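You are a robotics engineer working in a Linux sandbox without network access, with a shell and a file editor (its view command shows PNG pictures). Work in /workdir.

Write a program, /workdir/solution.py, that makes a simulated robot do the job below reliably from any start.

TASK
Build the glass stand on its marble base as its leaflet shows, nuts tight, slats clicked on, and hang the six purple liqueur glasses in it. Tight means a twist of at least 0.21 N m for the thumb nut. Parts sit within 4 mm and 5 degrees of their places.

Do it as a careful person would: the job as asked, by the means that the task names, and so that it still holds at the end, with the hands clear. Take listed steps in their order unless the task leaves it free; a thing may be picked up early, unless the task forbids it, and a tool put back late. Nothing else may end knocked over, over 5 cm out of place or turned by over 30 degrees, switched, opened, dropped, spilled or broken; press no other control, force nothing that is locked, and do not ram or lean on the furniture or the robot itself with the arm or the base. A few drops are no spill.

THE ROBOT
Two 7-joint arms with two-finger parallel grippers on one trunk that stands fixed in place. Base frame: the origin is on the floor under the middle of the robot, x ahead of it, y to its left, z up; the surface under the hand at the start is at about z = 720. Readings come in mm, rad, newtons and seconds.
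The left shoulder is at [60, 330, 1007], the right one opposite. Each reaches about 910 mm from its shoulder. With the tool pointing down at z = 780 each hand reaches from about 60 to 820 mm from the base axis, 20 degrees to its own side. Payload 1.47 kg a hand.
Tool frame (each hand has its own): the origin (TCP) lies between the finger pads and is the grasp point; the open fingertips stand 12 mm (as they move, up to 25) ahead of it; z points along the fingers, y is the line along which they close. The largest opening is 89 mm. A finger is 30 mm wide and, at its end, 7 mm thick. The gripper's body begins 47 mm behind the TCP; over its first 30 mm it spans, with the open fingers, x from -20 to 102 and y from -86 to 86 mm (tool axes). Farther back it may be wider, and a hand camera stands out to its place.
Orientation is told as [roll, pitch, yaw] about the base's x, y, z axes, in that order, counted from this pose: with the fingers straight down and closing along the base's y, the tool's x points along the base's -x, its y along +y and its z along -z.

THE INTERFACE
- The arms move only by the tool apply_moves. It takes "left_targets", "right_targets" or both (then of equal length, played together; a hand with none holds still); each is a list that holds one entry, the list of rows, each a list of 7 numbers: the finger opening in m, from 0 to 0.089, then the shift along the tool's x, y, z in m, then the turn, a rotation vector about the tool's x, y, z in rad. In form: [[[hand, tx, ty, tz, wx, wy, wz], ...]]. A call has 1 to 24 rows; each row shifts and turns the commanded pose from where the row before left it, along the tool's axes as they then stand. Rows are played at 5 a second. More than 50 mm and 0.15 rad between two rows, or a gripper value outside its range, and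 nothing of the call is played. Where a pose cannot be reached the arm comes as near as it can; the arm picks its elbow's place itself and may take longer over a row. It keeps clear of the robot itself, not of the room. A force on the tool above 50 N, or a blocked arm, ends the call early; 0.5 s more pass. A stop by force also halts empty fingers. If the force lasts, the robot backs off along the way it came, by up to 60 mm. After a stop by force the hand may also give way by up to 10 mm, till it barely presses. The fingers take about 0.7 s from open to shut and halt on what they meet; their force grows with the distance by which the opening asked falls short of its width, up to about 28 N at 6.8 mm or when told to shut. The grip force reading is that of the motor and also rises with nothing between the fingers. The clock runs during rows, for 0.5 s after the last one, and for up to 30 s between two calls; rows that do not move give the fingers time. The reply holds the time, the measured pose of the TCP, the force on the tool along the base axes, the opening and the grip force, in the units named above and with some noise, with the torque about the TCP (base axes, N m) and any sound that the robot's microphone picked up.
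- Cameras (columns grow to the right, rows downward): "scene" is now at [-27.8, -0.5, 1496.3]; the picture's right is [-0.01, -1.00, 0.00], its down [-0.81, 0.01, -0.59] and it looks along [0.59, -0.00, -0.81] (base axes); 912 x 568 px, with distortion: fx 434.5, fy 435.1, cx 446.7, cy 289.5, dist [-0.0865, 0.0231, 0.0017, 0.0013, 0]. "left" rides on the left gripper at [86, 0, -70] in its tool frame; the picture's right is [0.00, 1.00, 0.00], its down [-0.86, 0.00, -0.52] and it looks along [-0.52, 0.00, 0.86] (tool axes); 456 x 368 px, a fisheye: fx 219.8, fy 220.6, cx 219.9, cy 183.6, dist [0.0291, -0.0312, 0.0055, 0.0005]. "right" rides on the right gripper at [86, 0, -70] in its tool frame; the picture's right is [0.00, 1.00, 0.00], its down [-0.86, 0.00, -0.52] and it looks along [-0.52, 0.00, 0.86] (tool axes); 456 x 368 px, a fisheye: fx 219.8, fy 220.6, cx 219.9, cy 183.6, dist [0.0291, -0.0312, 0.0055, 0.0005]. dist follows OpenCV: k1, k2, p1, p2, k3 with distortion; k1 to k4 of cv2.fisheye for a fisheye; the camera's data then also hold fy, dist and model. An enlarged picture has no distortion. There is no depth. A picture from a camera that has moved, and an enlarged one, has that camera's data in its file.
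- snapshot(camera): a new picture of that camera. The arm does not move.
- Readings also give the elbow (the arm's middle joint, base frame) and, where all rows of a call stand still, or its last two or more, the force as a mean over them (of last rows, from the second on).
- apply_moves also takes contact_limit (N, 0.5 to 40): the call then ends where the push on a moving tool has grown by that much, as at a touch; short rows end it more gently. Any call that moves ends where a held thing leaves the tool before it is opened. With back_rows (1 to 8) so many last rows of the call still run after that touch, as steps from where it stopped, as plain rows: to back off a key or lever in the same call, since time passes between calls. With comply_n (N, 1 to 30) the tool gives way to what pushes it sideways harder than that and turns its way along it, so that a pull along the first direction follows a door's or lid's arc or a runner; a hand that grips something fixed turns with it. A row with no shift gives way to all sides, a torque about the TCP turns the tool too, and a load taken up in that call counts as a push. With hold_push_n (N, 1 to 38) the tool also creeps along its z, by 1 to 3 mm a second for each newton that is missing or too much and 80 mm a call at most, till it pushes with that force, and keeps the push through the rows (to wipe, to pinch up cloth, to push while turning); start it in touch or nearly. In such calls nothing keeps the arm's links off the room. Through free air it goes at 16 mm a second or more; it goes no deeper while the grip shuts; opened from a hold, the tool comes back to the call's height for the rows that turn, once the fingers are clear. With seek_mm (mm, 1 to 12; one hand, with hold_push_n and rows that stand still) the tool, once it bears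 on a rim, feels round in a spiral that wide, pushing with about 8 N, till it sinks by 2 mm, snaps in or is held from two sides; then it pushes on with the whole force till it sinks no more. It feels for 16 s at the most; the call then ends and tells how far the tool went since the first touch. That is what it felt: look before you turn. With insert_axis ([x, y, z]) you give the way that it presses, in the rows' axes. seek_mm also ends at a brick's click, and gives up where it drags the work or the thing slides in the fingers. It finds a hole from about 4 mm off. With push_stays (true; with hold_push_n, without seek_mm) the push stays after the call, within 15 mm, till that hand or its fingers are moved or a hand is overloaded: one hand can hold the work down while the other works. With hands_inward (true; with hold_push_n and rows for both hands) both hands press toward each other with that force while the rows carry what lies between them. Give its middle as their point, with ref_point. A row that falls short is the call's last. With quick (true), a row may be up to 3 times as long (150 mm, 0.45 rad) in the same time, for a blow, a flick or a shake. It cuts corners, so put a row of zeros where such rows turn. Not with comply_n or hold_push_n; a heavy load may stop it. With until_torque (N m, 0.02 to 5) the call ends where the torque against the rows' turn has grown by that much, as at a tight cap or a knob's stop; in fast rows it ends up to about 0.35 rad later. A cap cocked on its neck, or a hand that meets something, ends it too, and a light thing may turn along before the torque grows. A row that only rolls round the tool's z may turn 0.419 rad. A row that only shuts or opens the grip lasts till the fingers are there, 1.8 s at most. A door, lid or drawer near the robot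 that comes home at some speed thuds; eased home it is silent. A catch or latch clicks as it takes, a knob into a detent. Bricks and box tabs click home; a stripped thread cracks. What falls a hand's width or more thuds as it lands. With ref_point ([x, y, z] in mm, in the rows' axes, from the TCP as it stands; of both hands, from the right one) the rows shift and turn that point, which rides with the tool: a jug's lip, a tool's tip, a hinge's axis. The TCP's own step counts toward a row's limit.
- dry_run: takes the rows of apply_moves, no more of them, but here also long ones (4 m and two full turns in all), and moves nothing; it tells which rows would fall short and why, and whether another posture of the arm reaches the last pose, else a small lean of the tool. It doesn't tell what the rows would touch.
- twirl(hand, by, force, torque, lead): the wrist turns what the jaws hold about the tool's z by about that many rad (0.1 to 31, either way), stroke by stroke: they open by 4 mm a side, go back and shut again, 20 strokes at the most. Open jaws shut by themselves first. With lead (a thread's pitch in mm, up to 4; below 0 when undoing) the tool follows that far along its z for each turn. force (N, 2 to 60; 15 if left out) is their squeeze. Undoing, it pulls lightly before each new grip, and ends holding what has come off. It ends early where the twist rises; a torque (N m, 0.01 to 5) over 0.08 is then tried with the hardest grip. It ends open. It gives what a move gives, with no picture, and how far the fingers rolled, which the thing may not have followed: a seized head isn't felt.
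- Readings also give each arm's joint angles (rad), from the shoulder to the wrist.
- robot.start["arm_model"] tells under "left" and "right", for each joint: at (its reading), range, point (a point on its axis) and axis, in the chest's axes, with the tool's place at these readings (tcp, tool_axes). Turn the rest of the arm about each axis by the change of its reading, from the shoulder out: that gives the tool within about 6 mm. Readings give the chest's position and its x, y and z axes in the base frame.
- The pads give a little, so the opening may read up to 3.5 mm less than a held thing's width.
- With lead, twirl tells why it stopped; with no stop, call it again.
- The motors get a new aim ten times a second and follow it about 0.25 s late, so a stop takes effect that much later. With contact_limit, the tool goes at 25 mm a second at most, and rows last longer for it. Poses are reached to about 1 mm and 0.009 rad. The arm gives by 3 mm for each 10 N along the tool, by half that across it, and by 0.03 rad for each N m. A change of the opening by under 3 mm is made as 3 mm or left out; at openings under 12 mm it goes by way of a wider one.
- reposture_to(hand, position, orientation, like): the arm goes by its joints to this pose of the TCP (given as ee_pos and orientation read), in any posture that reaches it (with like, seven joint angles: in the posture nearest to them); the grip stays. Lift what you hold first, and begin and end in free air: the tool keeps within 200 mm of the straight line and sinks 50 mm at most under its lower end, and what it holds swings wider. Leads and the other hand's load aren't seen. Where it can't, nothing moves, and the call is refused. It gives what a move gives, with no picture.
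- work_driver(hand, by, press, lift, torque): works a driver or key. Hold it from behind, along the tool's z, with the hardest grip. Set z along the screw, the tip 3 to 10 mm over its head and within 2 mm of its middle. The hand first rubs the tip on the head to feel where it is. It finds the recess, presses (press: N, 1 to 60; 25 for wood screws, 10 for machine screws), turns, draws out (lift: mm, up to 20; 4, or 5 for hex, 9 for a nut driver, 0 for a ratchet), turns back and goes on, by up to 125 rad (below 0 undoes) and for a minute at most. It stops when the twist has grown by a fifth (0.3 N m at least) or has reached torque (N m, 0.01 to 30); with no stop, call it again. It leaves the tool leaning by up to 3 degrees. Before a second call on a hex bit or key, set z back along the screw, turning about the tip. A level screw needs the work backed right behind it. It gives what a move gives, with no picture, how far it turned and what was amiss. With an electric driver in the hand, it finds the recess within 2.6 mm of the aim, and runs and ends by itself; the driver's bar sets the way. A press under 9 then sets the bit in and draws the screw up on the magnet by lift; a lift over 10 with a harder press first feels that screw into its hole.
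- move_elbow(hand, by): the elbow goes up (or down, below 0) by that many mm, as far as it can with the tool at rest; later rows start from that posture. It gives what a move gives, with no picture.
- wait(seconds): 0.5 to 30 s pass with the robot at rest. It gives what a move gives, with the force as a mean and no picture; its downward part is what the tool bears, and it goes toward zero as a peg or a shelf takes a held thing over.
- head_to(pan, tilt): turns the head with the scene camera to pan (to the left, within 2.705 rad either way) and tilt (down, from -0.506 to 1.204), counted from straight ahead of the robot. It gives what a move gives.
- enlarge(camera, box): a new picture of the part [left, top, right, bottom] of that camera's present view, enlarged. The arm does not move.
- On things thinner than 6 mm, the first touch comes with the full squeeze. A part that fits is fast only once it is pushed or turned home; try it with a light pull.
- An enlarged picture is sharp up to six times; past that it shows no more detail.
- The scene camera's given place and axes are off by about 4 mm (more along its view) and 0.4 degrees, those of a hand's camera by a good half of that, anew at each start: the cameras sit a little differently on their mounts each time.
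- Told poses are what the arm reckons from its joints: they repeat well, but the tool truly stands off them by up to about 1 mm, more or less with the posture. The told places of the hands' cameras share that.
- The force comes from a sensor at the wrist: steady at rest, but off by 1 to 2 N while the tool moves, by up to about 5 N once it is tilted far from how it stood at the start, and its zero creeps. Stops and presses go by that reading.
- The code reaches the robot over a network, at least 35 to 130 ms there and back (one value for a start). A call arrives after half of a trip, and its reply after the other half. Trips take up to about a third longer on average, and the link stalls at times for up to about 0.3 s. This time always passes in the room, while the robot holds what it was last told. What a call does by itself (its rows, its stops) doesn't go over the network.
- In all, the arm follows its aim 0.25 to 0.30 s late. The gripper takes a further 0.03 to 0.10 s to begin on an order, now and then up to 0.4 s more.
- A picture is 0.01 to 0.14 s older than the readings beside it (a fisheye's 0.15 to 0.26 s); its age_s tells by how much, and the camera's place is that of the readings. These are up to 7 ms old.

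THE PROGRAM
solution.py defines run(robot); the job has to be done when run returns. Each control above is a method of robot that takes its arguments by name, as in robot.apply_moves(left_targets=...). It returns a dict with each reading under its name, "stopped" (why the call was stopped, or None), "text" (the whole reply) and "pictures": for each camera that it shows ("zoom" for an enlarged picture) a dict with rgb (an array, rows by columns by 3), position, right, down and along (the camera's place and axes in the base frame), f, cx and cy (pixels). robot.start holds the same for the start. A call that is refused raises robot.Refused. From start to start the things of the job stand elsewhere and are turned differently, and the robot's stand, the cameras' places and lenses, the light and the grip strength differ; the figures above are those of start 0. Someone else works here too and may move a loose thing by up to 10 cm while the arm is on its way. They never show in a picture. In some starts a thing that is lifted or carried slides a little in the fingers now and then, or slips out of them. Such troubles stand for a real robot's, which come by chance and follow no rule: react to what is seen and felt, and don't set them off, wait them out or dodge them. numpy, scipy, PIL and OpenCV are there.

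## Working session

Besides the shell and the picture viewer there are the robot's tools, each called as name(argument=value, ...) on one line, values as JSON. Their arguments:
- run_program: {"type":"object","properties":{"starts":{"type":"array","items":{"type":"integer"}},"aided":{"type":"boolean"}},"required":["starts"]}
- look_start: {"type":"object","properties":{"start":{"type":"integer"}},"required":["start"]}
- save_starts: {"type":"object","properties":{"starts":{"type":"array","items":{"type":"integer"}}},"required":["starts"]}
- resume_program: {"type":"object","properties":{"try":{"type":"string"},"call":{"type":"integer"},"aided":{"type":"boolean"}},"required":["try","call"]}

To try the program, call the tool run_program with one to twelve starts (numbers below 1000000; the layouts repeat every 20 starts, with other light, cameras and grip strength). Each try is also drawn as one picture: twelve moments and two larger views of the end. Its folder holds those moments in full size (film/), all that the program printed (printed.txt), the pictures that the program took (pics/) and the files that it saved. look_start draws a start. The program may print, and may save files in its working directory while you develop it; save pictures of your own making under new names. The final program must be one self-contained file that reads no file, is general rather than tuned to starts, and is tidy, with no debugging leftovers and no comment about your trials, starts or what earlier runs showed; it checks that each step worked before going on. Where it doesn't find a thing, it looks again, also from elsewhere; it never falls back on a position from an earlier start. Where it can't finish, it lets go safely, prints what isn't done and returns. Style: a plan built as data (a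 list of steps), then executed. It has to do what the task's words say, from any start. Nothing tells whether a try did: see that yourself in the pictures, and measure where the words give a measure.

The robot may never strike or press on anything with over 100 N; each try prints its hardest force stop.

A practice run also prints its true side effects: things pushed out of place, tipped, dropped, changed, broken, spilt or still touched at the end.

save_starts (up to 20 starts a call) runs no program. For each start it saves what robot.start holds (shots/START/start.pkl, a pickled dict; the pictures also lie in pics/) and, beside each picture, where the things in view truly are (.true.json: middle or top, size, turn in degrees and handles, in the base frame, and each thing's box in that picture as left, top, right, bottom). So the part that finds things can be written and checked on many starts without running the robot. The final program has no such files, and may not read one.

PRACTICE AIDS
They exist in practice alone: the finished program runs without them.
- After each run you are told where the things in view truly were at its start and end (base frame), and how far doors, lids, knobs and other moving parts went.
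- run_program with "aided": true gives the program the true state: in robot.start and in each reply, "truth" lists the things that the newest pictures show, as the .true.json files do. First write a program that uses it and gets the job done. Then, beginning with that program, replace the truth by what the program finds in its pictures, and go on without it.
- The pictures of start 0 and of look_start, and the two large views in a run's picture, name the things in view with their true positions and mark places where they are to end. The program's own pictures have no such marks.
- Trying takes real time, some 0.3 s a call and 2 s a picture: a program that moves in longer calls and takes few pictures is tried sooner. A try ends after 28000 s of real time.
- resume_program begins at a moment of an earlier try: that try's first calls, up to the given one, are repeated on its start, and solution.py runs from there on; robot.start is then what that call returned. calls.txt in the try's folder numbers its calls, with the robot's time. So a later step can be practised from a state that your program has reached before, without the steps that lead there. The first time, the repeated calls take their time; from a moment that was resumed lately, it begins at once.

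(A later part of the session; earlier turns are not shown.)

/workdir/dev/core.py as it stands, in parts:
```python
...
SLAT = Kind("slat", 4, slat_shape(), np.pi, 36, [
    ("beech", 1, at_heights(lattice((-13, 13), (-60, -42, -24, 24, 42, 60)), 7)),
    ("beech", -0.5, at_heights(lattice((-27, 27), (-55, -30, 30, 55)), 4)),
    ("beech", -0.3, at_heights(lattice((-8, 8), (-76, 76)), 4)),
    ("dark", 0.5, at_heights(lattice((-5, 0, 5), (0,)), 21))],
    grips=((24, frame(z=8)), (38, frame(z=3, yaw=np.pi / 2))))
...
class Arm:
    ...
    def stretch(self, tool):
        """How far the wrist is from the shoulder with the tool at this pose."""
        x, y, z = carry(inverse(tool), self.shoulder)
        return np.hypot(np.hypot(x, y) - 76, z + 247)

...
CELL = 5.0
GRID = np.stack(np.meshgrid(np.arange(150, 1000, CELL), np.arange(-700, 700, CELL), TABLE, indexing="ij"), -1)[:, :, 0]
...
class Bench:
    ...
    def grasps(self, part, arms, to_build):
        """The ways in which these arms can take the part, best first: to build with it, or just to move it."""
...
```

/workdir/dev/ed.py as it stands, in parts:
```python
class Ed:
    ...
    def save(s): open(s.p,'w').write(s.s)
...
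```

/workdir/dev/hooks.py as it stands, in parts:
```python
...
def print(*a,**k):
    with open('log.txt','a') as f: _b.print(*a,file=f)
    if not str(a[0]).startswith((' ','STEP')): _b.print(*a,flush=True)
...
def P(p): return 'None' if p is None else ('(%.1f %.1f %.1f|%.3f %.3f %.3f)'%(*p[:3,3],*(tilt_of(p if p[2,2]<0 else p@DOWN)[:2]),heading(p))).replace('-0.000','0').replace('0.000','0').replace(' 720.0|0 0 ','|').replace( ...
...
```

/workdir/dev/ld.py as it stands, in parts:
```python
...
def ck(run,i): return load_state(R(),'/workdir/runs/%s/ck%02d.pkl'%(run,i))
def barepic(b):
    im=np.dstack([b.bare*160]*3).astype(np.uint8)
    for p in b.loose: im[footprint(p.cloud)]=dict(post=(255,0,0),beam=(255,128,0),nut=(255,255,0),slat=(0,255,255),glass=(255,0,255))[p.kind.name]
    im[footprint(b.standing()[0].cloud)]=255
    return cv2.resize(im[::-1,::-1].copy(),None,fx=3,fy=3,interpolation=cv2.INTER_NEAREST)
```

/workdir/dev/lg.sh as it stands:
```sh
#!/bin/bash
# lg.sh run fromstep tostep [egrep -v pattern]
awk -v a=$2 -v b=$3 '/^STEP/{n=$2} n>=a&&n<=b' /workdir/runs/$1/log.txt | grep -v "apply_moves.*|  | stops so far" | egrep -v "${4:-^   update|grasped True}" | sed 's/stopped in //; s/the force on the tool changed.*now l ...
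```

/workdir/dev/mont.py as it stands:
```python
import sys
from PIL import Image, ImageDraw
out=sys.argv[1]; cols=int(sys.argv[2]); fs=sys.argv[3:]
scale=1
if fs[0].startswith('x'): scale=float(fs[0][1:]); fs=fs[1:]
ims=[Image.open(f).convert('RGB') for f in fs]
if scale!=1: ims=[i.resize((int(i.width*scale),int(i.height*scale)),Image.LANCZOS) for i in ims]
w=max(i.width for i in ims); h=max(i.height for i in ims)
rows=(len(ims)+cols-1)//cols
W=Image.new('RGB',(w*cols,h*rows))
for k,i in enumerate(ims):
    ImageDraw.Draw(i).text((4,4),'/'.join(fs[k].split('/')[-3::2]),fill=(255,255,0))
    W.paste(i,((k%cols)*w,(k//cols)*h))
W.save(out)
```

View /tmp/m.png

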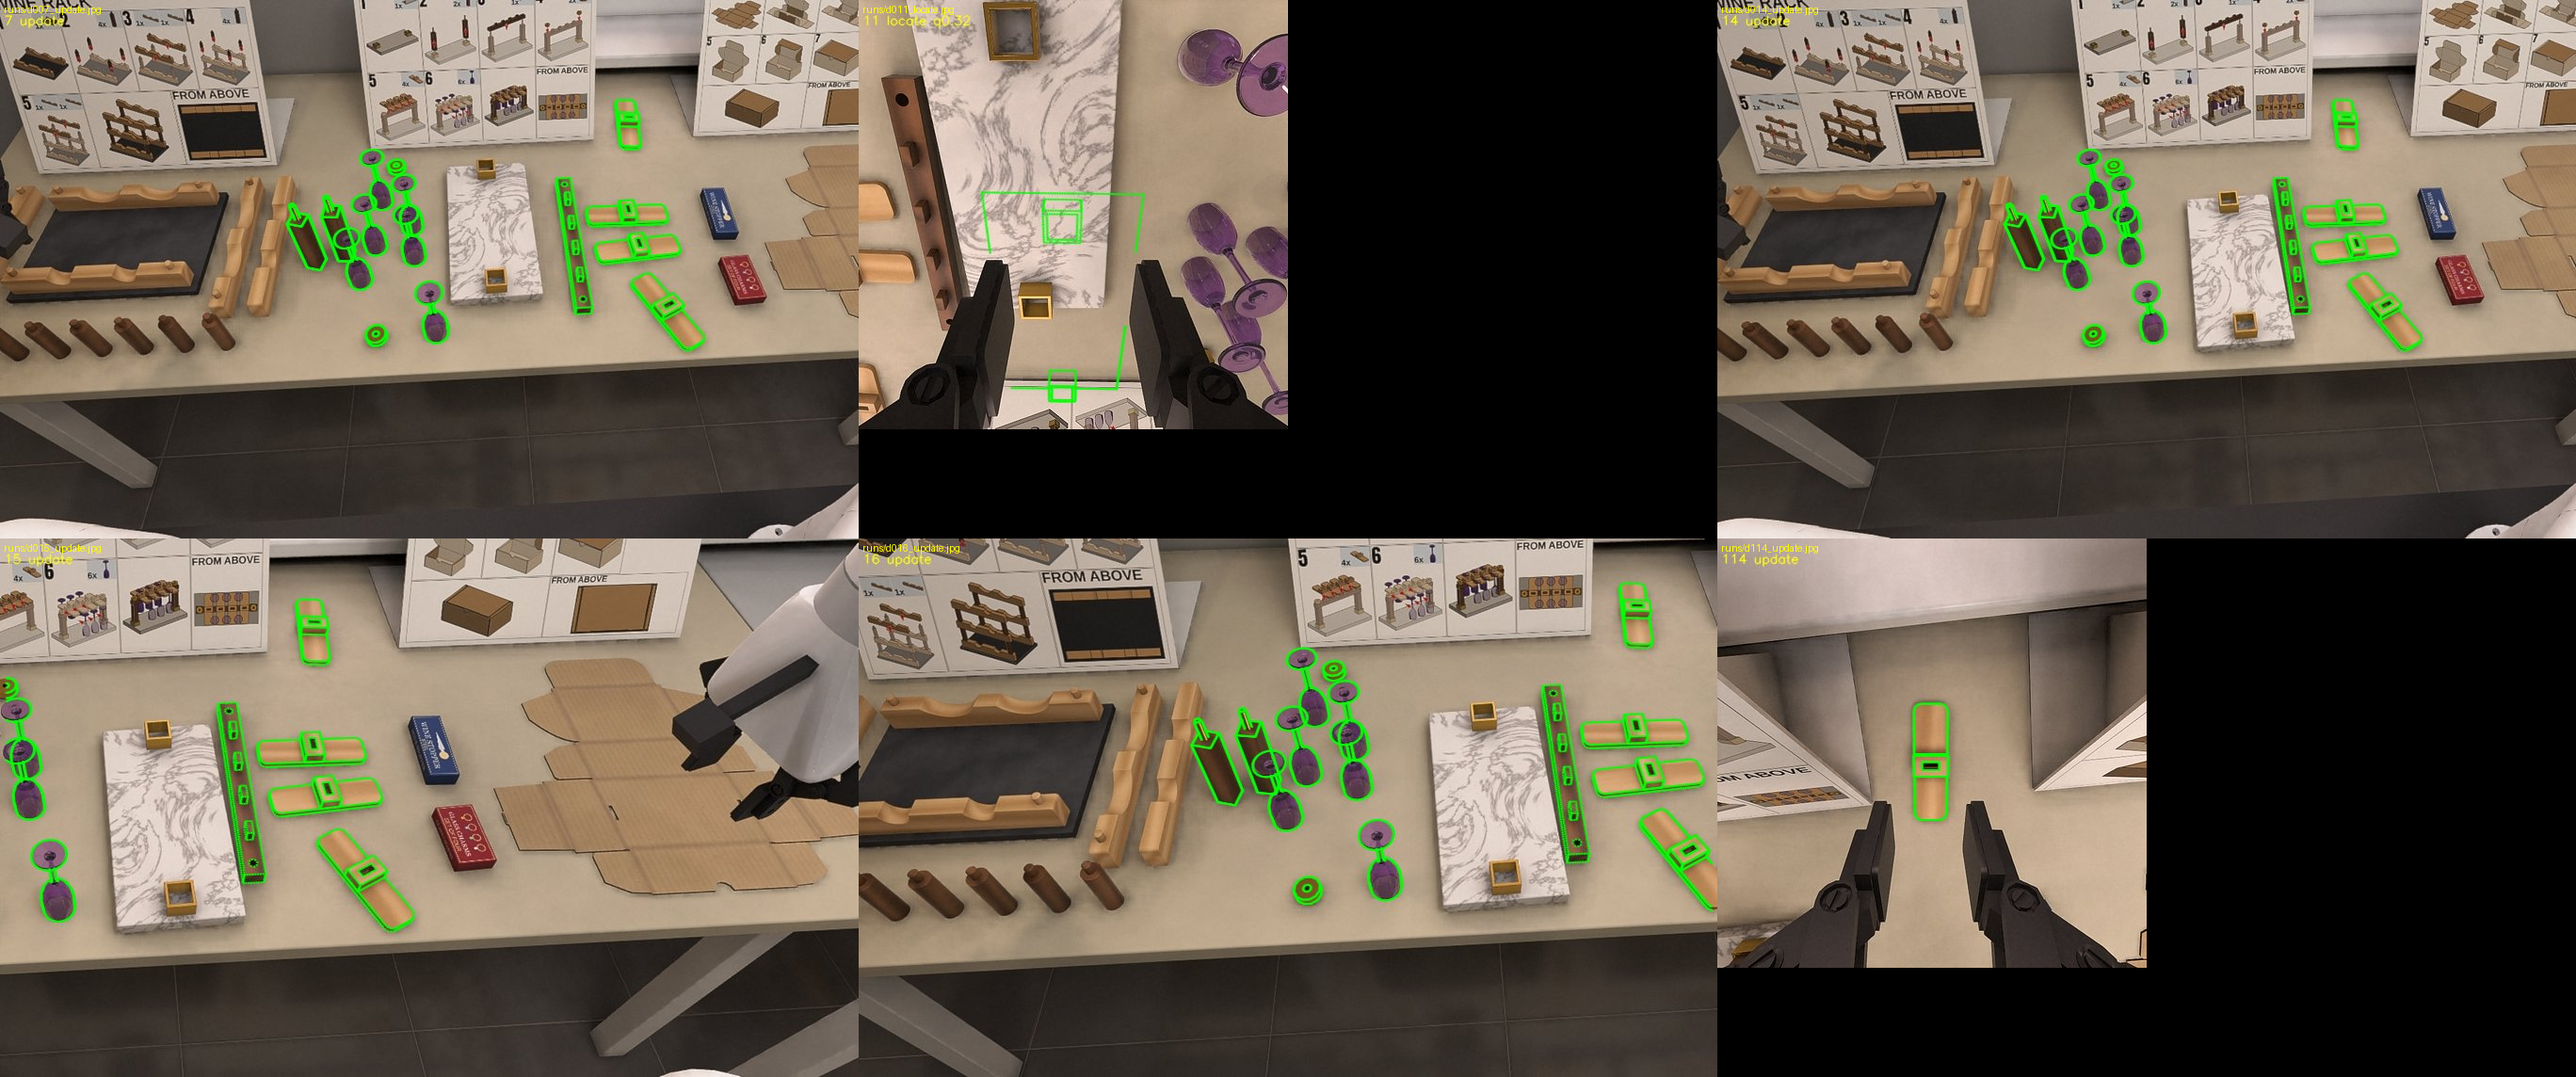

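```bash
cd /workdir; sed -n 18,40p runs/028_start70/calls.txt | cut -c1-260; ls runs/028_start70 | grep -v "^d[0-9]" ; cat dev/ld.py dev/vw.py dev/ed.py
```

```text
18 17.8 s apply_moves
19 19.5 s apply_moves
20 19.6 s enlarge
21 36.9 s apply_moves
22 40.2 s apply_moves
23 41.5 s apply_moves
24 42.4 s apply_moves
25 42.5 s enlarge
26 49.8 s apply_moves
27 50.9 s apply_moves
28 52.2 s apply_moves
29 54.7 s apply_moves
30 55.6 s apply_moves
31 55.7 s enlarge
32 61.0 s apply_moves
33 61.1 s enlarge
34 61.4 s enlarge
35 61.6 s enlarge
36 64.7 s apply_moves
37 65.6 s apply_moves
38 65.7 s enlarge
39 83.8 s apply_moves
40 87.1 s apply_moves
calls.txt
ck00.pkl
ck01.pkl
ck02.pkl
ck03.pkl
ck04.pkl
ck05.pkl
ck06.pkl
ck07.pkl
ck08.pkl
ck09.pkl
ck10.pkl
ck11.pkl
ck12.pkl
ck13.pkl
film
film.png
log.txt
pics
printed.txt
solution.py
import sys,types
src=open('/workdir/dev/core.py').read()+open('/workdir/dev/hooks.py').read()
m=types.ModuleType('solution'); sys.modules['solution']=m; exec(compile(src,'sol','exec'),m.__dict__)
globals().update({k:v for k,v in m.__dict__.items() if not k.startswith("__")}); from PIL import Image
from builtins import print
class R:
    n=0; Refused=Exception
def ck(run,i): return load_state(R(),'/workdir/runs/%s/ck%02d.pkl'%(run,i))
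def barepic(b):
    im=np.dstack([b.bare*160]*3).astype(np.uint8)
    for p in b.loose: im[footprint(p.cloud)]=dict(post=(255,0,0),beam=(255,128,0),nut=(255,255,0),slat=(0,255,255),glass=(255,0,255))[p.kind.name]
    im[footprint(b.standing()[0].cloud)]=255
    return cv2.resize(im[::-1,::-1].copy(),None,fx=3,fy=3,interpolation=cv2.INTER_NEAREST)
from ld import *
import json,glob,re,functools
@functools.cache
def thumbs(run):
    fs=sorted(glob.glob('/workdir/runs/%s/pics/*_zoom.png'%run))
    return fs,np.array([np.asarray(Image.open(f).convert('RGB').resize((24,24),Image.BOX),float) for f in fs])
@functools.cache
def jobof(run): return ck(run,2)
def picfile(run,d):
    f=glob.glob('/workdir/runs/%s/d%03d_*'%(run,d))[0]; t=np.asarray(Image.open(f).resize((24,24),Image.BOX),float)
    fs,ts=thumbs(run); return fs[np.abs(ts-t)[...,[0,2]].mean((1,2,3)).argmin()]
def viewf(run,f,arm,width=None):
    pic=json.load(open(f[:-3]+'json')); pic['rgb']=np.asarray(Image.open(f).convert('RGB'))
    a=jobof(run).arms[arm=='right']; tool=camera_pose(pic)@inverse(a.mount)
    hand=[] if width is None else [box_solid(tool,l-1.5,h+1.5) for l,h in hand_boxes(width) if h[0]<80]
    return View(pic,a.camera,hand),tool
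def view(run,d,arm,width=None): return viewf(run,picfile(run,d),arm,width)
def nums(s): return [float(x) for x in re.findall(r'-?\d*\.?\d+',s)]
def holdpose(s):
    a=nums(s); return tool_at(a[:3],0,(a[3],a[4],0)) @ frame(yaw=0) if False else a
def holds(prefix,kindname=None):
    """(run,arm,kind,n,d,before,after,q)"""
    for f in sorted(glob.glob('/workdir/runs/%s_*/log.txt'%prefix)):
        run=f.split('/')[-2]
        for l in open(f):
            m=re.match(r'   grasp (\w+) (\w+)',l)
            if m: arm,kind=m.groups();n=0
            m=re.match(r'   hold  \((.*?)\) -> \((.*?)\) q([\d.]+) d(\d+)',l)
            if m:
                if kindname in (None,kind): yield run,arm,kind,n,int(m[4]),nums(m[1]),nums(m[2]),float(m[3])
                n+=1
def aspose(a):
    # inverse of hooks.P for a held part (z axis down in the tool frame)
    best=None
    p=tool_at(a[:3],a[5],(a[3],a[4],0))
    for _ in range(3): p=p@frame(yaw=-wrap(a[5]-heading(p)))
    return p
def overlay(v,shape,pose,name,scale=2):
    im=cv2.resize(v.rgb,None,fx=scale,fy=scale,interpolation=cv2.INTER_CUBIC)
    pts=match_edges(v,shape,pose,v.pose,3)[0]
    for u in v.project(carry(pose,pts))[::2]: cv2.circle(im,tuple(np.round(((u+.5)*scale-.5)*16).astype(int)),10,(0,255,0),-1,cv2.LINE_AA,4)
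    Image.fromarray(im).save('/workdir/view/'+name); return '/workdir/view/'+name
class Ed:
    def __init__(s,p): s.p='/workdir/src/'+p; s.s=open(s.p).read()
    def rep(s,a,b):
        assert s.s.count(a)==1,(s.s.count(a),a); s.s=s.s.replace(a,b); s.save(); return s
    def between(s,a,b,new):
        i=s.s.index(a); j=s.s.index(b,i+1) if b else len(s.s); s.s=s.s[:i]+new+s.s[j:]; s.save(); return s
    def save(s): open(s.p,'w').write(s.s)
A,B,C,D,E=[Ed(f) for f in ('a_geometry.py','b_vision.py','c_arm.py','d_bench.py','e_job.py')]
```

```bash
cd /workdir; W=260 dev/lg.sh 028_start68 0 21 'grasped True|^   update|^   hold|^   locate|^   close|twist|^   joints' | head -150
```

```text
STEP 0 check the hand cameras  call 0 t 0 real 0
   cal q0.93 d[1, 2] [-1.26 -1.58 -3.98] [ 0.    0.   -2.96]
   cal q0.96 d[3, 4] [ 2.48 -1.05  1.2 ] [ 0.    0.   -0.54]
STEP 1 find the kit  call 12 t 8 real 7
STEP 2 bring the base within reach  call 20 t 19 real 63
STEP 3 stand the far post in its socket  call 20 t 19 real 63
   grasp left post (495.9 330.1|-0.526) tool (495.9 330.1 829.8|0 0 2.615) room 12.1 play 9 wrist 2.62
   aim  (449.6 70.9|0.019) -> (449.7 70.6|0.018) q0.98 d[16]
      #53  cont=4 [566.7, 72.1, 850.7] F [0.0, -0.2, 0.7] w 24.1 | row 9 (left hand): TOUCH | 
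      #54  hold=12 [567.9, 71.6, 850.1] F [-2.6, 0.7, 11.1] w 24.1 |  | 
   seated  (567.9 71.6 850.1|-.003 -.018 .014) home (566.5 72.3 851.1|0.004 -.013 .019)
   measure (567.7 72.7 740.0|0 0 .018) -> (567.9 72.4 739.1|0.004 .009 .020) q0.78 d[17]
STEP 4 stand the near post in its socket  call 58 t 94 real 172
   grasp left post (445.2 341.1|0.294) tool (445.2 341.1 829.8|0 0 1.865) room 35.8 play 9 wrist 1.84
   aim  (449.5 71.3|0.019) -> (449.8 70.5|0.018) q0.95 d[24]
      #95  cont=4 [331.0, 68.8, 850.3] F [0.3, -0.2, 0.1] w 24.1 | row 9 (left hand): TOUCH | 
      #96  hold=12 [331.7, 68.1, 850.2] F [-2.0, 2.2, 12.7] w 24.1 |  | 
   seated  (331.7 68.1 850.2|-.005 -.004 .021) home (330.8 68.5 850.6|-.007 -.003 .017)
   measure (331.8 68.4 740.0|0 0 .018) -> (332.1 68.8 739.7|0.005 .006 .023) q0.78 d[25]
STEP 5 lay the beam on the studs  call 100 t 154 real 242
   grasp right beam (499.4 -33.6|3.115) tool (499.4 -33.6 748.8|0 0 -.026) room 4.8 play 9 wrist 0.62
   aim  (448.8 69.4|0.017) -> (449.3 69.6|0.017) q0.87 d[32, 33]
      #141  cont=4 [449.0, 70.1, 880.4] F [0.0, 0.0, 0.2] w 24.1 | row 13 (right hand): TOUCH | 
      #142  hold=10 [449.5, 71.0, 880.3] F [-1.3, -2.3, 8.9] w 24.1 |  | 
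   seated  (449.5 71.0 880.3|-.003 -.009 .021) home (448.8 69.7 880.3|-.003 -.006 .021)
   measure (449.3 69.6 852.0|0 0 .017) -> (449.3 70.7 852.0|0.005 .003 .016) q0.92 d[34]
STEP 6 set the far nut on its stud  call 146 t 215 real 307
   grasp left nut (289.6 235.4|0.009) tool (289.6 235.4 750.6|0 0 0.533) room 4.9 play 9 wrist 0.92
   aim  (449.7 70.4|0.016) -> (450.0 70.0|0.016) q0.79 d[41]
      #174  cont=4 [567.0, 71.3, 908.0] F [0.0, -0.4, 0.3] w 28.1 | row 6 (left hand): TOUCH | 
      #175  hold=4 [567.5, 71.8, 908.0] F [-0.7, -0.4, 2.9] w 28.1 |  | 
   seated  (567.5 71.8 908.0|0.004 -.003 0.543) home (567.4 71.5 901.5|0.002 -.004 0.543)
STEP 7 tighten the far nut  call 177 t 257 real 350
      #218  unti=0.12 [568.5, 71.8, 903.5] F [0.9, -0.1, 0.2] w 28.1 | row 4 (left hand): the torque grew by the amount asked | 
   measure (568.0 71.9 870.0|0 0 .016) -> (568.6 72.7 868.9|0.005 .001 0.338) q0.97 d[42]
STEP 8 set the near nut on its stud  call 233 t 370 real 502
   grasp left nut (622.2 269.1|-0.154) tool (622.2 269.1 750.6|0 0 -0.677) room 13.4 play 9 wrist 5.71
   aim  (450.3 70.4|0.016) -> (450.6 70.4|0.016) q0.95 d[49]
      #270  cont=4 [332.2, 68.7, 908.1] F [0.1, -0.5, 0.3] w 28.1 | row 6 (left hand): TOUCH | 
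      #271  hold=4 [332.7, 67.8, 908.0] F [-0.3, 0.0, 2.6] w 28.1 |  | 
   seated  (332.7 67.8 908.0|0.002 -.004 .011) home (332.0 68.1 901.4|0.003 -.005 .017)
STEP 9 tighten the near nut  call 273 t 425 real 567
      #325  unti=0.12 [333.2, 68.4, 903.5] F [0.4, -0.2, 0.0] w 28.7 | row 4 (left hand): the torque grew by the amount asked | 
   measure (332.7 68.5 870.0|0 0 .016) -> (332.9 68.6 868.9|0.006 -.003 -0.115) q0.97 d[50]
STEP 10 click on slat 1  call 342 t 553 real 745
   grasp right slat (295.2 -110.4|3.031) tool (295.2 -110.4 752.8|0 0 -0.111) room 30.7 play 9 wrist 0.86
      #359   [296.3, -109.7, 752.4] F [-0.1, 0.1, -0.2] w 24.1 | row 1 (right hand): the force on the tool passed its limit at 50 N (the readings are from  | 
   aim  (449.8 70.0|0.018) -> (450.4 70.0|0.018) q0.94 d[57]
      #376  cont=4 [527.7, 71.3, 903.5] F [0.2, 0.3, 0.3] w 24.1 | row 8 (right hand): TOUCH | 
      #377  hold=12 [528.7, 72.2, 903.2] F [-3.1, -1.8, 12.3] w 24.1 |  | 
      #378  hold=20 [528.2, 72.5, 902.2] F [-6.2, -4.2, 19.5] w 24.1 |  | heard: snap
   seated  (528.2 72.5 902.2|0 -.003 .024) home (527.8 71.3 902.1|-.001 -.001 .023)
   measure (528.4 71.4 870.0|0 0 .018) -> (528.5 71.3 870.3|0 .010 .022) q0.96 d[58]
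STEP 11 click on slat 2  call 382 t 608 real 801
   grasp right slat (362.4 -152.2|-.002) tool (362.4 -152.2 752.8|0 0 -.002) room 24.1 play 9 wrist 0.53
   aim  (450.3 69.7|0.018) -> (450.7 69.9|0.019) q0.92 d[65]
      #417  cont=4 [477.1, 71.2, 915.0] F [-0.4, -0.3, -0.4] w 24.1 | row 4 (right hand): TOUCH | 
      #418  hold=12 seek=3 [476.9, 69.0, 902.4] F [0.1, 0.1, 0.4] w 24.1 | row 8 (right hand): it sank and bears again, or is held from two sides | the right tool went since the first touch: [-0.4, -2.0, -1.1] heard: snap
   seated  (476.9 69.0 902.4|0.014 -.009 .014) home (476.6 70.4 902.1|-.002 -.007 .018)
   measure (476.7 70.4 870.0|0 0 .019) -> (476.4 69.6 870.0|0.004 .010 .011) q0.96 d[66]
STEP 12 click on slat 3  call 422 t 662 real 867
   grasp right slat (469.5 -155.3|1.241) tool (469.5 -155.3 752.8|0 0 -1.901) room 47.4 play 9 wrist 2.30
   aim  (449.5 69.3|0.016) -> (450.5 68.9|0.018) q0.88 d[73]
      #459  cont=4 [424.6, 68.5, 903.8] F [0.1, 0.0, 0.0] w 24.1 | row 7 (right hand): TOUCH | 
      #460  hold=12 [424.7, 69.5, 902.4] F [-1.9, -2.5, 11.5] w 24.1 |  | heard: snap
   seated  (424.7 69.5 902.4|0.007 -.005 .026) home (424.3 68.3 902.1|0.005 -.004 .020)
   measure (424.5 68.4 870.0|0 0 .018) -> (424.6 69.3 870.3|-.001 .009 .025) q0.97 d[74]
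STEP 13 click on slat 4  call 464 t 713 real 927
   grasp right slat (599.0 -188.8|2.737) tool (599.0 -188.8 752.8|0 0 -0.404) room 67.6 play 9 wrist 0.66
   aim  (449.7 69.4|0.017) -> (450.5 69.6|0.018) q0.89 d[81]
      #497  cont=4 [372.9, 68.5, 904.3] F [0.2, -0.1, 0.1] w 24.1 | row 8 (right hand): TOUCH | 
      #498  hold=12 [373.4, 69.8, 904.1] F [-2.7, -2.7, 11.1] w 24.1 |  | 
      #499  hold=20 [373.2, 70.9, 903.7] F [-5.2, -3.6, 18.5] w 24.1 |  | 
      #500  hold=29 [372.9, 71.4, 902.6] F [-8.0, -6.5, 28.3] w 24.1 |  | heard: snap
   seated  (372.9 71.4 902.6|0.004 -.007 .021) home (372.6 68.3 902.9|0.003 -.004 .020)
   measure (372.5 68.2 870.0|0 0 .018) -> (372.8 68.0 870.0|0 .009 .020) q0.98 d[82]
STEP 14 hang glass 1 on the right  call 504 t 762 real 991
   grasp left glass (376.4 186.2|0) tool (376.4 186.2 843.2|0 0 1.571) room 16.2 play 9 wrist 2.00
      #527 REFUSED reposture_to it found no way there; nothing moved [0.6700793218552726, 0.0, 0.0, 1.353, 0.0, 1.81, -1.963] [466.9, 7.6, 1118.2]
The arm keeps its posture.
   aim  (450.7 70.3|0.022) -> (451.7 70.4|0.018) q0.88 d[89]
      #542  cont=4 [504.4, 22.9, 901.9] F [-0.5, -0.3, 0.9] w 35.7 | row 4 (left hand): TOUCH | 
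   seated  (504.4 22.9 901.9|-.002 -.002 .023) home (504.4 23.2 894.0|-.003 -.001 .019)
   measure (504.6 23.4 770.8|0 0 .018) -> (502.8 23.1 771.0|0.003 .006 .018) q0.90 d[90]
   measure (504.6 23.4 770.8|0 0 .018) -> (502.8 23.2 771.3|0.003 .006 .018) q0.89 d[91]
STEP 15 hang glass 2 on the right  call 548 t 819 real 1059
      #551 reposture_to  [457.6, 183.7, 1019.8] F [-0.2, -0.2, 0.2] w 40.3 |  | 
   UNWIND [ 458.  184. 1020.] [ 1.85 -0.7  -1.16  2.04 -0.64  1.45 -0.69] -> [ 0.74 -0.2  -0.35  2.09 -0.07  1.24 -1.17]
   grasp left glass (457.7 185.2|0) tool (457.7 185.2 843.2|0 0 1.571) room 14.7 play 9 wrist 1.92
   aim  (450.6 70.2|0.020) -> (451.3 70.3|0.020) q0.87 d[98]
      #588  cont=4 [452.5, 22.1, 901.4] F [-0.4, -0.4, 0.5] w 35.1 | row 4 (left hand): TOUCH | 
   seated  (452.5 22.1 901.4|0 -.004 .028) home (452.0 22.2 894.2|0.003 -.003 .028)
   measure (452.3 22.3 770.8|0 0 .020) -> (451.5 22.7 770.8|0.003 .003 .020) q0.90 d[99]
   measure (452.3 22.3 770.8|0 0 .020) -> (451.6 22.7 770.9|0.003 .003 .020) q0.90 d[100]
STEP 16 hang glass 3 on the right  call 594 t 879 real 1130
   grasp left glass (528.1 186.5|0) tool (528.1 186.5 843.2|0 0 1.309) room 16.1 play 9 wrist 1.61
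   aim  (450.4 70.4|0.020) -> (451.3 69.9|0.020) q0.86 d[107]
      #627  cont=4 [399.6, 20.9, 901.7] F [-0.3, -0.4, 0.8] w 35.1 | row 4 (left hand): TOUCH | 
   seated  (399.6 20.9 901.7|-.004 .005 .024) home (399.8 20.7 894.7|-.004 .001 .023)
   measure (400.3 20.9 770.8|0 0 .020) -> (400.2 21.1 770.8|0.004 0 .020) q0.91 d[108]
   measure (400.3 20.9 770.8|0 0 .020) -> (400.1 21.2 770.9|0.004 0 .020) q0.91 d[109]
STEP 17 hang glass 1 on the left  call 633 t 931 real 1196
   grasp left glass (504.4 254.9|0) tool (504.4 254.9 843.2|0 0 0.524) room 42.6 play 9 wrist 0.69
   aim  (450.5 70.3|0.022) -> (451.3 69.7|0.020) q0.82 d[116]
      #666  cont=4 [501.6, 118.7, 901.6] F [-0.1, 0.2, 0.8] w 35.1 | row 4 (left hand): TOUCH | 
   seated  (501.6 118.7 901.6|0.007 .003 .015) home (501.6 118.6 894.1|0.002 -.001 .017)
   measure (502.4 118.8 770.8|0 0 .020) -> (503.0 118.0 770.2|0.006 -.007 .020) q0.89 d[117]
   measure (502.4 118.8 770.8|0 0 .020) -> (503.0 117.9 770.3|0.006 -.007 .020) q0.89 d[118]
STEP 18 hang glass 2 on the left  call 672 t 981 real 1262
   grasp left glass (416.5 257.9|0) tool (416.5 257.9 843.2|0 0 0.524) room 15.0 play 9 wrist 0.72
   aim  (450.5 70.6|0.021) -> (451.1 69.9|0.023) q0.85 d[125]
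      #705  cont=4 [448.4, 117.8, 901.6] F [0.0, 0.3, 0.5] w 35.7 | row 4 (left hand): TOUCH | 
   seated  (448.4 117.8 901.6|0 -.010 .028) home (448.8 117.8 894.1|0.001 -.010 .024)
   measure (450.0 117.9 770.8|0 0 .023) -> (450.2 118.5 770.7|-.001 0 .023) q0.92 d[126]
   measure (450.0 117.9 770.8|0 0 .023) -> (450.3 118.5 770.8|-.001 0 .023) q0.92 d[127]
STEP 19 hang glass 3 on the left  call 711 t 1032 real 1328
   grasp left glass (353.0 281.9|0) tool (353.0 281.9 843.2|0 0 0.524) room 78.4 play 9 wrist 0.69
   aim  (450.3 70.6|0.021) -> (451.2 70.0|0.023) q0.85 d[134]
      #747  cont=4 [397.7, 116.7, 901.4] F [-0.2, 0.0, 0.9] w 35.7 | row 4 (left hand): TOUCH | 
   seated  (397.7 116.7 901.4|-.004 -.003 .023) home (397.9 116.7 894.6|-.002 -.003 .020)
   measure (398.1 116.8 770.8|0 0 .023) -> (397.8 117.1 770.9|0.001 .001 .023) q0.92 d[135]
   measure (398.1 116.8 770.8|0 0 .023) -> (397.8 117.1 770.9|0.001 .001 .023) q0.91 d[136]
STEP 20 check the glasses  call 753 t 1089 real 1401
   measure (504.3 23.2 770.8|0 0 .023) -> (502.3 23.0 770.9|0.002 .011 .023) q0.92 d[137]
   measure (452.3 22.0 770.8|0 0 .023) -> (450.7 22.2 771.0|0 .009 .023) q0.92 d[138]
   measure (400.3 20.8 770.8|0 0 .023) -> (400.2 21.1 770.5|0.005 .001 .023) q0.91 d[139]
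   measure (502.0 119.2 770.8|0 0 .023) -> (500.7 117.9 770.9|0.005 .010 .023) q0.93 d[140]
   measure (450.1 118.0 770.8|0 0 .023) -> (448.9 118.4 771.3|0 .010 .023) q0.93 d[141]
   measure (398.1 116.8 770.8|0 0 .023) -> (397.9 117.2 770.6|0.003 .001 .023) q0.93 d[142]
STEP 21 take the hands clear  call 771 t 1101 real 1415
The stand is built and the six glasses hang in it.
END call 772 t 1105 real 1417
```

```bash
cd /workdir; grep -B6 -A4 "#359" runs/028_start68/log.txt | cut -c1-500; grep -h "passed its limit" runs/02[5-8]*/log.txt | cut -c1-200; cat runs/028_start68/printed.txt | tail; sed -n 355,362p runs/028_start68/calls.txt
```

```text
   measure (332.7 68.5 870.0|0 0 .016) -> (332.9 68.6 868.9|0.006 -.003 -0.115) q0.97 d[50]
STEP 10 click on slat 1  call 342 t 553 real 745
   joints left [ 0.89 -0.27 -0.11  2.41 -0.04  1.01  2.43]
   update d51 g(504,256)74 g(527,188)70 g(353,282)96 g(376,187)72 g(417,257)99 g(458,185)81 s(362,-153)87* s(295,-110)85* s(467,-158)79 s(605,-190)77
   grasp right slat (295.2 -110.4|3.031) tool (295.2 -110.4 752.8|0 0 -0.111) room 30.7 play 9 wrist 0.86
   close (295.2 -110.4|3.031) -> (296.5 -110.0|3.030) q0.96 d52
      #359   [296.3, -109.7, 752.4] F [-0.1, 0.1, -0.2] w 24.1 | row 1 (right hand): the force on the tool passed its limit at 50 N (the readings are from  | 
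   hold  (-0.4 -0.3 32.4|0 -.003 -3.135) -> (-0.6 0.1 32.1|0 -.002 -3.137) q0.87 d53
   grasped True w 24.1
   hold  (-0.6 0.1 32.1|0 -.002 -3.137) -> (-0.8 0.2 31.9|0 0 -3.137) q0.95 d54
   locate True (450.6 70.4|0.016) -> (449.8 70.0|0.018) q0.97 d[55]
      #359   [296.3, -109.7, 752.4] F [-0.1, 0.1, -0.2] w 24.1 | row 1 (right hand): the force on the tool passed its limit at 50 N (the readings are from  | 
The arm keeps its posture.
The stand is built and the six glasses hang in it.
END call 772 t 1105 real 1417
355 579.0 s apply_moves
356 580.0 s apply_moves
357 581.0 s apply_moves
358 582.0 s apply_moves
359 582.9 s apply_moves
360 584.1 s apply_moves
361 584.9 s apply_moves
362 585.0 s enlarge
```

```bash
cd /workdir; W=260 dev/lg.sh 028_start61 5 5 'grasped True|^   update'; W=260 dev/lg.sh 028_start62 5 5 'grasped True|^   update';  W=260 dev/lg.sh 028_start66 6 8 'grasped True|twist'
```

```text
STEP 5 lay the beam on the studs  call 96 t 154 real 221
   joints left [ 1.26 -0.38 -0.33  2.63 -0.17  0.87 -2.05]
   grasp right beam (420.7 -38.0|-.010) tool (420.7 -38.0 748.8|0 0 -.010) room 7.2 play 9 wrist 0.69
   close (420.7 -38.0|-.010) -> (420.9 -37.5|-.009) q0.93 d27
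   hold  (-0.2 -0.1 28.9|0 -.004 .002) -> (-0.2 .0 28.9|-.001 -.005 .003) q0.91 d28
   hold  (-0.2 .0 28.9|-.001 -.005 .003) -> (-0.3 0.1 29.0|-.001 -.006 .003) q0.84 d29
   locate True (377.8 67.9|0.035) -> (378.8 67.1|0.035) q1.00 d[30]
   hold  (-0.3 0.1 29.0|-.001 -.006 .003) -> (-0.3 -0.1 29.0|-.002 -.006 .003) q0.87 d31
   aim  (378.8 67.1|0.035) -> (379.8 67.3|0.034) q0.80 d[32, 33]
      #143  cont=4 [379.0, 67.7, 883.6] F [-0.3, -0.8, 0.1] w 23.9 | row 13 (right hand): TOUCH | 
      #144  hold=10 seek=3 [381.3, 69.1, 884.1] F [-2.3, -1.2, 7.3] w 23.9 |  | the right tool went since the first touch: [1.8, 1.4, 0.4]
   seated it does not go in (378.6 67.0 910.9|0 .010 .024) home (379.7 67.5 881.1|-.002 .006 .038)
Trying to lay the beam on the studs: it does not go in.
   locate True (379.8 67.3|0.034) -> (378.3 68.0|0.036) q0.93 d[34]
   locate True (378.3 68.0|0.036) -> (379.3 66.7|0.034) q1.00 d[35]
   hold  (-0.3 -0.1 29.0|-.002 -.006 .003) -> (-0.4 .0 31.0|-.002 -.005 .004) q0.85 d39
   locate True (379.3 66.7|0.034) -> (378.9 67.0|0.035) q1.00 d[40]
   hold  (-0.4 .0 31.0|-.002 -.005 .004) -> (-0.5 0.1 33.7|-.002 -.009 .003) q0.89 d41
   aim  (378.9 67.0|0.035) -> (379.4 67.2|0.034) q0.77 d[42, 43]
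      #172  cont=4 [379.1, 67.3, 885.8] F [-0.3, -0.5, -0.2] w 23.9 | row 13 (right hand): TOUCH | 
      #173  hold=10 [379.9, 68.5, 885.9] F [-2.0, -1.9, 8.9] w 23.9 |  | 
   seated  (379.9 68.5 885.9|0.005 .004 .033) home (379.3 67.2 885.7|-.003 .009 .037)
   measure (379.4 67.2 852.0|0 0 .034) -> (380.1 68.3 851.9|0.003 -.003 .034) q0.90 d[44]
STEP 5 lay the beam on the studs  call 106 t 172 real 271
   joints left [ 0.44 -0.3   0.38  2.58  0.13  0.84 -2.41]
   grasp right beam (381.4 -37.5|3.116) tool (381.4 -37.5 748.8|0 0 -.026) room 6.3 play 9 wrist 0.76
   close (381.4 -37.5|3.116) -> (381.2 -38.1|3.115) q0.88 d27
   hold  (1.0 0.1 28.0|0.001 0 3.139) -> (1.0 -0.1 28.1|0.001 0 3.140) q0.84 d28
      #127   [381.7, -37.7, 842.1] F [0.1, -0.2, -0.4] w 14.8 | row 4 (right hand): the held thing left the tool | 
Trying to lay the beam on the studs: the beam slipped out of the fingers.
   locate True (418.8 69.0|0.007) -> (418.3 69.0|0.006) q0.94 d[29]
   locate True (418.3 69.0|0.006) -> (418.3 68.3|0.002) q0.90 d[30]
   grasp right beam (379.1 -44.9|3.097) tool (379.1 -44.9 748.8|0 0 -.044) room 13.0 play 9 wrist 0.77
   close (379.1 -44.9|3.097) -> (379.1 -44.7|3.097) q0.87 d35
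   hold  (0.6 0.4 28.8|0.004 .002 3.140) -> (0.7 0.3 28.9|0.004 .002 3.140) q0.83 d36
   hold  (0.7 0.3 28.9|0.004 .002 3.140) -> (0.7 0.1 28.9|0.004 .001 3.140) q0.81 d37
   locate True (418.3 68.3|0.002) -> (419.1 68.1|0.005) q1.00 d[38]
   hold  (0.7 0.1 28.9|0.004 .001 3.140) -> (0.6 -0.2 28.9|0.003 0 3.141) q0.82 d39
   aim  (419.1 68.1|0.005) -> (419.0 68.7|0.003) q0.82 d[40, 41]
      #181  cont=4 [420.3, 68.6, 880.7] F [-0.1, -0.3, 0.1] w 24.0 | row 13 (right hand): TOUCH | 
      #182  hold=10 [420.7, 69.3, 880.7] F [-1.2, -2.4, 9.2] w 24.0 |  | 
   seated  (420.7 69.3 880.7|0 -.002 .003) home (419.6 68.8 880.9|0.003 0 .003)
   measure (419.0 68.7 852.0|0 0 .003) -> (419.9 68.8 851.9|0.006 -.003 .002) q0.90 d[42]
STEP 6 set the far nut on its stud  call 142 t 204 real 288
   joints right [ 0.72  0.34 -0.02  1.74  0.01  1.06 -2.44]
   update d35 g(454,259)89 g(599,245)79 g(492,147)81 g(591,142)76 g(388,172)92 g(389,249)84 n(292,69)88* n(290,145)82* s(444,-221)92 s(527,-234)78 s(627,-258)93 s(326,-260)84
   grasp left nut (292.2 69.3|0.022) tool (292.2 69.3 750.6|0 0 2.117) room 10.8 play 9 wrist 2.96
   close (292.2 69.3|0.022) -> (294.6 68.5|0.276) q0.95 d36
      #158  cont=5.0 [294.8, 68.0, 774.8] F [0.7, 0.2, 0.1] w 37.2 | row 1 (left hand): TOUCH | 
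   grasped something is in the way w 37.2
Trying to set the far nut on its stud: something is in the way.
   locate True (485.2 33.5|-.006) -> (484.5 33.5|-.008) q0.90 d[37]
   locate True (484.5 33.5|-.008) -> (484.4 33.3|-.006) q0.91 d[38]
   update d39 g(600,249)99* g(594,145)95* g(387,171)93* g(494,150)93* g(453,263)90* g(388,249)84* n(292,70)88* n(290,146)85* s(529,-236)93* s(627,-258)91* s(444,-223)90* s(327,-260)87*
   update d40 g(593,144)93* g(494,150)93* g(387,171)92* g(600,249)99 g(453,263)90 g(388,249)84 n(292,70)91* n(290,146)84* s(529,-237)95* s(627,-258)94* s(444,-223)89* s(327,-260)81*
   update d41 g(600,249)99* g(594,144)93* g(387,171)92* g(494,150)92* g(453,263)89* g(388,249)83* n(292,70)90* n(290,146)84* s(529,-237)95 s(627,-258)94 s(444,-223)89 s(327,-260)81
   update d42 g(600,249)99 g(594,144)93 g(387,171)92 g(494,150)92 g(453,263)89 g(388,249)83 n(292,69)90* n(290,145)84* s(529,-237)95 s(627,-258)94 s(444,-223)89 s(327,-260)81
   grasp left nut (292.3 69.4|0.017) tool (292.3 69.4 750.6|0 0 -3.125) room 8.3 play 9 wrist 4.00
   close (292.3 69.4|0.017) -> (295.7 69.4|0.281) q0.94 d43
   hold  (0.2 0.6 30.5|0 -.003 -3.141) -> (0.1 0.3 31.0|0 -.002 -3.141) q0.96 d44
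   hold  (0.1 0.3 31.0|0 -.002 -3.141) -> (-0.4 0.1 30.8|0 -.001 -3.141) q1.00 d45
   locate True (484.4 33.3|-.006) -> (485.1 32.6|-.008) q0.86 d[46]
   hold  (-0.4 0.1 30.8|0 -.001 -3.141) -> (-0.6 0.2 30.8|0 -.001 -3.141) q0.98 d47
   aim  (485.1 32.6|-.008) -> (485.3 32.9|-.008) q0.68 d[48]
      #194  cont=4 [602.6, 31.7, 907.7] F [0.4, 0.2, 0.3] w 27.9 | row 5 (left hand): TOUCH | 
      #195  hold=4 [602.7, 31.6, 907.7] F [-0.2, 0.3, 3.4] w 27.9 |  | 
   seated  (602.7 31.6 907.7|-.007 -.005 0.518) home (602.9 31.6 900.8|-.001 .001 0.516)
STEP 7 tighten the far nut  call 197 t 291 real 373
   joints left [ 0.76  0.55 -0.35  1.37  0.2   1.25 -2.24]
      #243  unti=0.12 [603.1, 33.0, 903.1] F [0.2, 0.4, -0.3] w 27.9 | row 3 (left hand): the torque grew by the amount asked | 
   measure (603.3 32.0 870.0|0 0 -.008) -> (603.9 33.1 869.2|0.004 -.002 -0.155) q0.98 d[49]
STEP 8 set the near nut on its stud  call 259 t 410 real 535
   joints left [ 1.19  0.82 -1.09  1.34  0.72  1.4   1.96]
   update d50 g(387,170)91* g(600,249)99 g(594,144)93 g(494,150)92 g(453,263)89 g(388,249)83 n(290,146)88* s(529,-237)95 s(627,-258)94 s(444,-223)89 s(327,-260)81
   grasp left nut (290.0 145.6|-.018) tool (290.0 145.6 750.6|0 0 -.018) room 18.0 play 9 wrist 0.66
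   close (290.0 145.6|-.018) -> (290.5 146.1|0.154) q0.98 d51
   hold  (-0.2 -0.3 30.8|0.005 0 -.002) -> (-0.1 0.3 31.1|0.004 .001 -.002) q1.00 d52
      #276   [289.7, 146.4, 846.9] F [0.7, 0.5, 0.0] w 18.3 | row 4 (left hand): the held thing left the tool | 
Trying to set the near nut on its stud: the nut slipped out of the fingers.
   locate True (485.3 32.9|-.008) -> (484.4 33.1|-.007) q0.91 d[53]
      #285 reposture_to  [425.6, 34.4, 1020.0] F [0.1, 0.2, -0.3] w 37.5 |  | 
   UNWIND [ 426.   34. 1020.] [ 2.4  -0.67 -1.36  1.88 -0.65  1.46 -1.94] -> [ 1.02 -0.03 -0.34  1.92 -0.01  1.25 -2.43]
   locate True (484.4 33.1|-.007) -> (484.1 32.8|-.009) q0.91 d[54]
   update d55 g(601,248)99* g(594,144)95* g(494,150)93* g(387,171)93* g(453,263)91* g(388,249)86* n(289,140)86* s(528,-237)92* s(626,-258)91* s(444,-224)89* s(326,-260)87*
   update d56 g(387,171)93* g(593,144)93* g(494,149)92* g(601,248)99 g(453,263)91 g(388,249)86 n(289,140)85* s(528,-237)95* s(626,-258)92* s(444,-224)91* s(326,-261)84*
   update d57 g(601,248)99* g(387,171)93* g(594,144)93* g(494,149)92* g(454,262)91* g(388,249)82* n(289,140)84* s(528,-237)95 s(626,-258)92 s(444,-224)91 s(326,-261)84
   update d58 g(387,171)90* g(601,248)99 g(594,144)93 g(494,149)92 g(454,262)91 g(388,249)82 n(289,140)87* s(528,-237)95 s(626,-258)92 s(444,-224)91 s(326,-261)84
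   grasp left nut (289.4 139.6|-0.153) tool (289.4 139.6 750.6|0 0 -0.153) room 19.1 play 9 wrist 0.54
   close (289.4 139.6|-0.153) -> (290.1 140.3|-0.380) q0.93 d59
   hold  (0.1 -0.1 30.6|0 -.002 .003) -> (-0.3 0.4 30.8|0 -.001 .003) q1.00 d60
   hold  (-0.3 0.4 30.8|0 -.001 .003) -> (-0.4 0.3 30.9|0 -.001 .003) q1.00 d61
   locate True (484.1 32.8|-.009) -> (484.3 33.1|-.007) q0.75 d[62]
   hold  (-0.4 0.3 30.9|0 -.001 .003) -> (-0.3 0.4 30.9|-.001 -.001 .003) q1.00 d63
   aim  (484.3 33.1|-.007) -> (484.7 33.0|-.007) q0.93 d[64]
      #320  cont=4 [367.2, 33.9, 907.9] F [0.9, 0.6, 0.2] w 27.9 | row 6 (left hand): TOUCH | 
      #321  hold=4 [366.7, 33.6, 907.8] F [1.2, 0.7, 2.8] w 27.9 |  | 
   seated  (366.7 33.6 907.8|0.002 -.002 0) home (366.4 33.6 900.9|-.001 .001 -.005)
```

```bash
cd /workdir/dev; cat > t20.py <<'E'
from ld import *
import ld
for run in ('028_start70','026_start50','025_start30'):
    try: job=ck(run,13)
    except Exception as e: print(run,e); continue
    b=job.bench
    if not hasattr(b,'bumps'): b.bumps=[]
    s=[p for p in b.loose if p.kind is SLAT][0]; print(run,P(s.pose),b.depth)
    for g in b.grasps(s,job.arms,False)[:6]: print(g.arm.name,P(g.tool),g.width,g.play,round(g.room,1),g.nearest, round(g.arm.stretch(g.tool)))
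    backs = ndimage.grey_closing(np.where(b.bare, GRID[..., 0], b.depth).max(0), 15) + CELL
    print([(int(y),int(x)) for y,x in zip(GRID[0,:,1],backs) if -480<y<-150 and y%10==0])
    Image.fromarray(barepic(b)).save('/tmp/b_%s.png'%run)
E
python t20.py; grep -A6 "SET ASIDE slat (8" ../runs/026_start50/log.txt | cut -c1-200; python mont.py /tmp/m.png 2 /tmp/b_028_start70.png /tmp/b_026_start50.png
```

```text
028_start70 (850.1 -295.7|1.473) 747.5076701735262
right (839.7 -294.7 751.1|-.044 -0.448 3.044) 38 9.0 -18.1 None 609
right (836.6 -294.4 751.3|-.059 -0.597 3.044) 38 9.0 -10.9 None 584
right (839.7 -294.7 751.1|-.044 -0.448 3.044) 38 5.0 -9.1 None 609
right (836.6 -294.4 751.3|-.059 -0.597 3.044) 38 5.0 -0.8 None 584
[(-470, 800), (-460, 800), (-450, 805), (-440, 805), (-430, 805), (-420, 805), (-410, 815), (-400, 985), (-390, 985), (-380, 990), (-370, 995), (-360, 995), (-350, 995), (-340, 995), (-330, 995), (-320, 995), (-310, 995), (-300, 990), (-290, 990), (-280, 990), (-270, 990), (-260, 985), (-250, 965), (-240, 955), (-230, 950), (-220, 810), (-210, 810), (-200, 810), (-190, 810), (-180, 810), (-170, 810), (-160, 810)]
026_start50 (847.4 -296.1|1.476) 747.576693229491
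right (840.3 -295.4 750.4|-.028 -0.299 3.047) 38 9.0 30.9 None 637
right (837.0 -295.1 751.1|-.043 -0.448 3.047) 38 9.0 30.5 None 606
right (833.9 -294.8 751.3|-.057 -0.597 3.047) 38 9.0 29.9 None 581
[(-470, 795), (-460, 805), (-450, 805), (-440, 805), (-430, 805), (-420, 805), (-410, 810), (-400, 950), (-390, 955), (-380, 955), (-370, 955), (-360, 955), (-350, 960), (-340, 960), (-330, 960), (-320, 965), (-310, 965), (-300, 970), (-290, 970), (-280, 965), (-270, 965), (-260, 965), (-250, 955), (-240, 910), (-230, 900), (-220, 900), (-210, 900), (-200, 895), (-190, 885), (-180, 870), (-170, 870), (-160, 870)]
025_start30 (859.6 -299.5|1.475) 746.739346803621
right (849.3 -298.5 751.1|-.043 -0.448 3.046) 38 9.0 -32.6 None 618
right (846.2 -298.2 751.3|-.057 -0.597 3.046) 38 9.0 -25.4 None 593
right (849.3 -298.5 751.1|-.043 -0.448 3.046) 38 5.0 -23.5 None 618
right (846.2 -298.2 751.3|-.057 -0.597 3.046) 38 5.0 -15.3 None 593
[(-470, 805), (-460, 805), (-450, 805), (-440, 805), (-430, 805), (-420, 805), (-410, 910), (-400, 915), (-390, 925), (-380, 925), (-370, 925), (-360, 925), (-350, 930), (-340, 945), (-330, 945), (-320, 945), (-310, 945), (-300, 945), (-290, 945), (-280, 945), (-270, 925), (-260, 925), (-250, 920), (-240, 900), (-230, 900), (-220, 805), (-210, 805), (-200, 805), (-190, 805), (-180, 805), (-170, 805), (-160, 805)]
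   SET ASIDE slat (847.4 -296.1|1.476)
   update d92 g(613,114)74 g(510,189)87 g(551,108)80 g(575,171)63 g(420,219)84 g(600,250)100 s(851,-297)94*
   grasp right slat (851.0 -297.5|1.475) tool (840.6 -296.5 751.1|-.043 -0.448 3.046) room 30.5 play 9 wrist 3.28
   close (851.0 -297.5|1.475) -> (851.0 -297.1|1.475) q0.95 d93
   hold  (-4.4 -0.2 32.2|0.002 -0.452 1.574) -> (-4.3 0.1 32.7|0.001 -0.453 1.572) q0.98 d94
   grasped True w 38.0
   update d95 g(613,114)74 g(510,189)87 g(551,108)80 g(575,171)63 g(420,219)84 g(600,250)100
```

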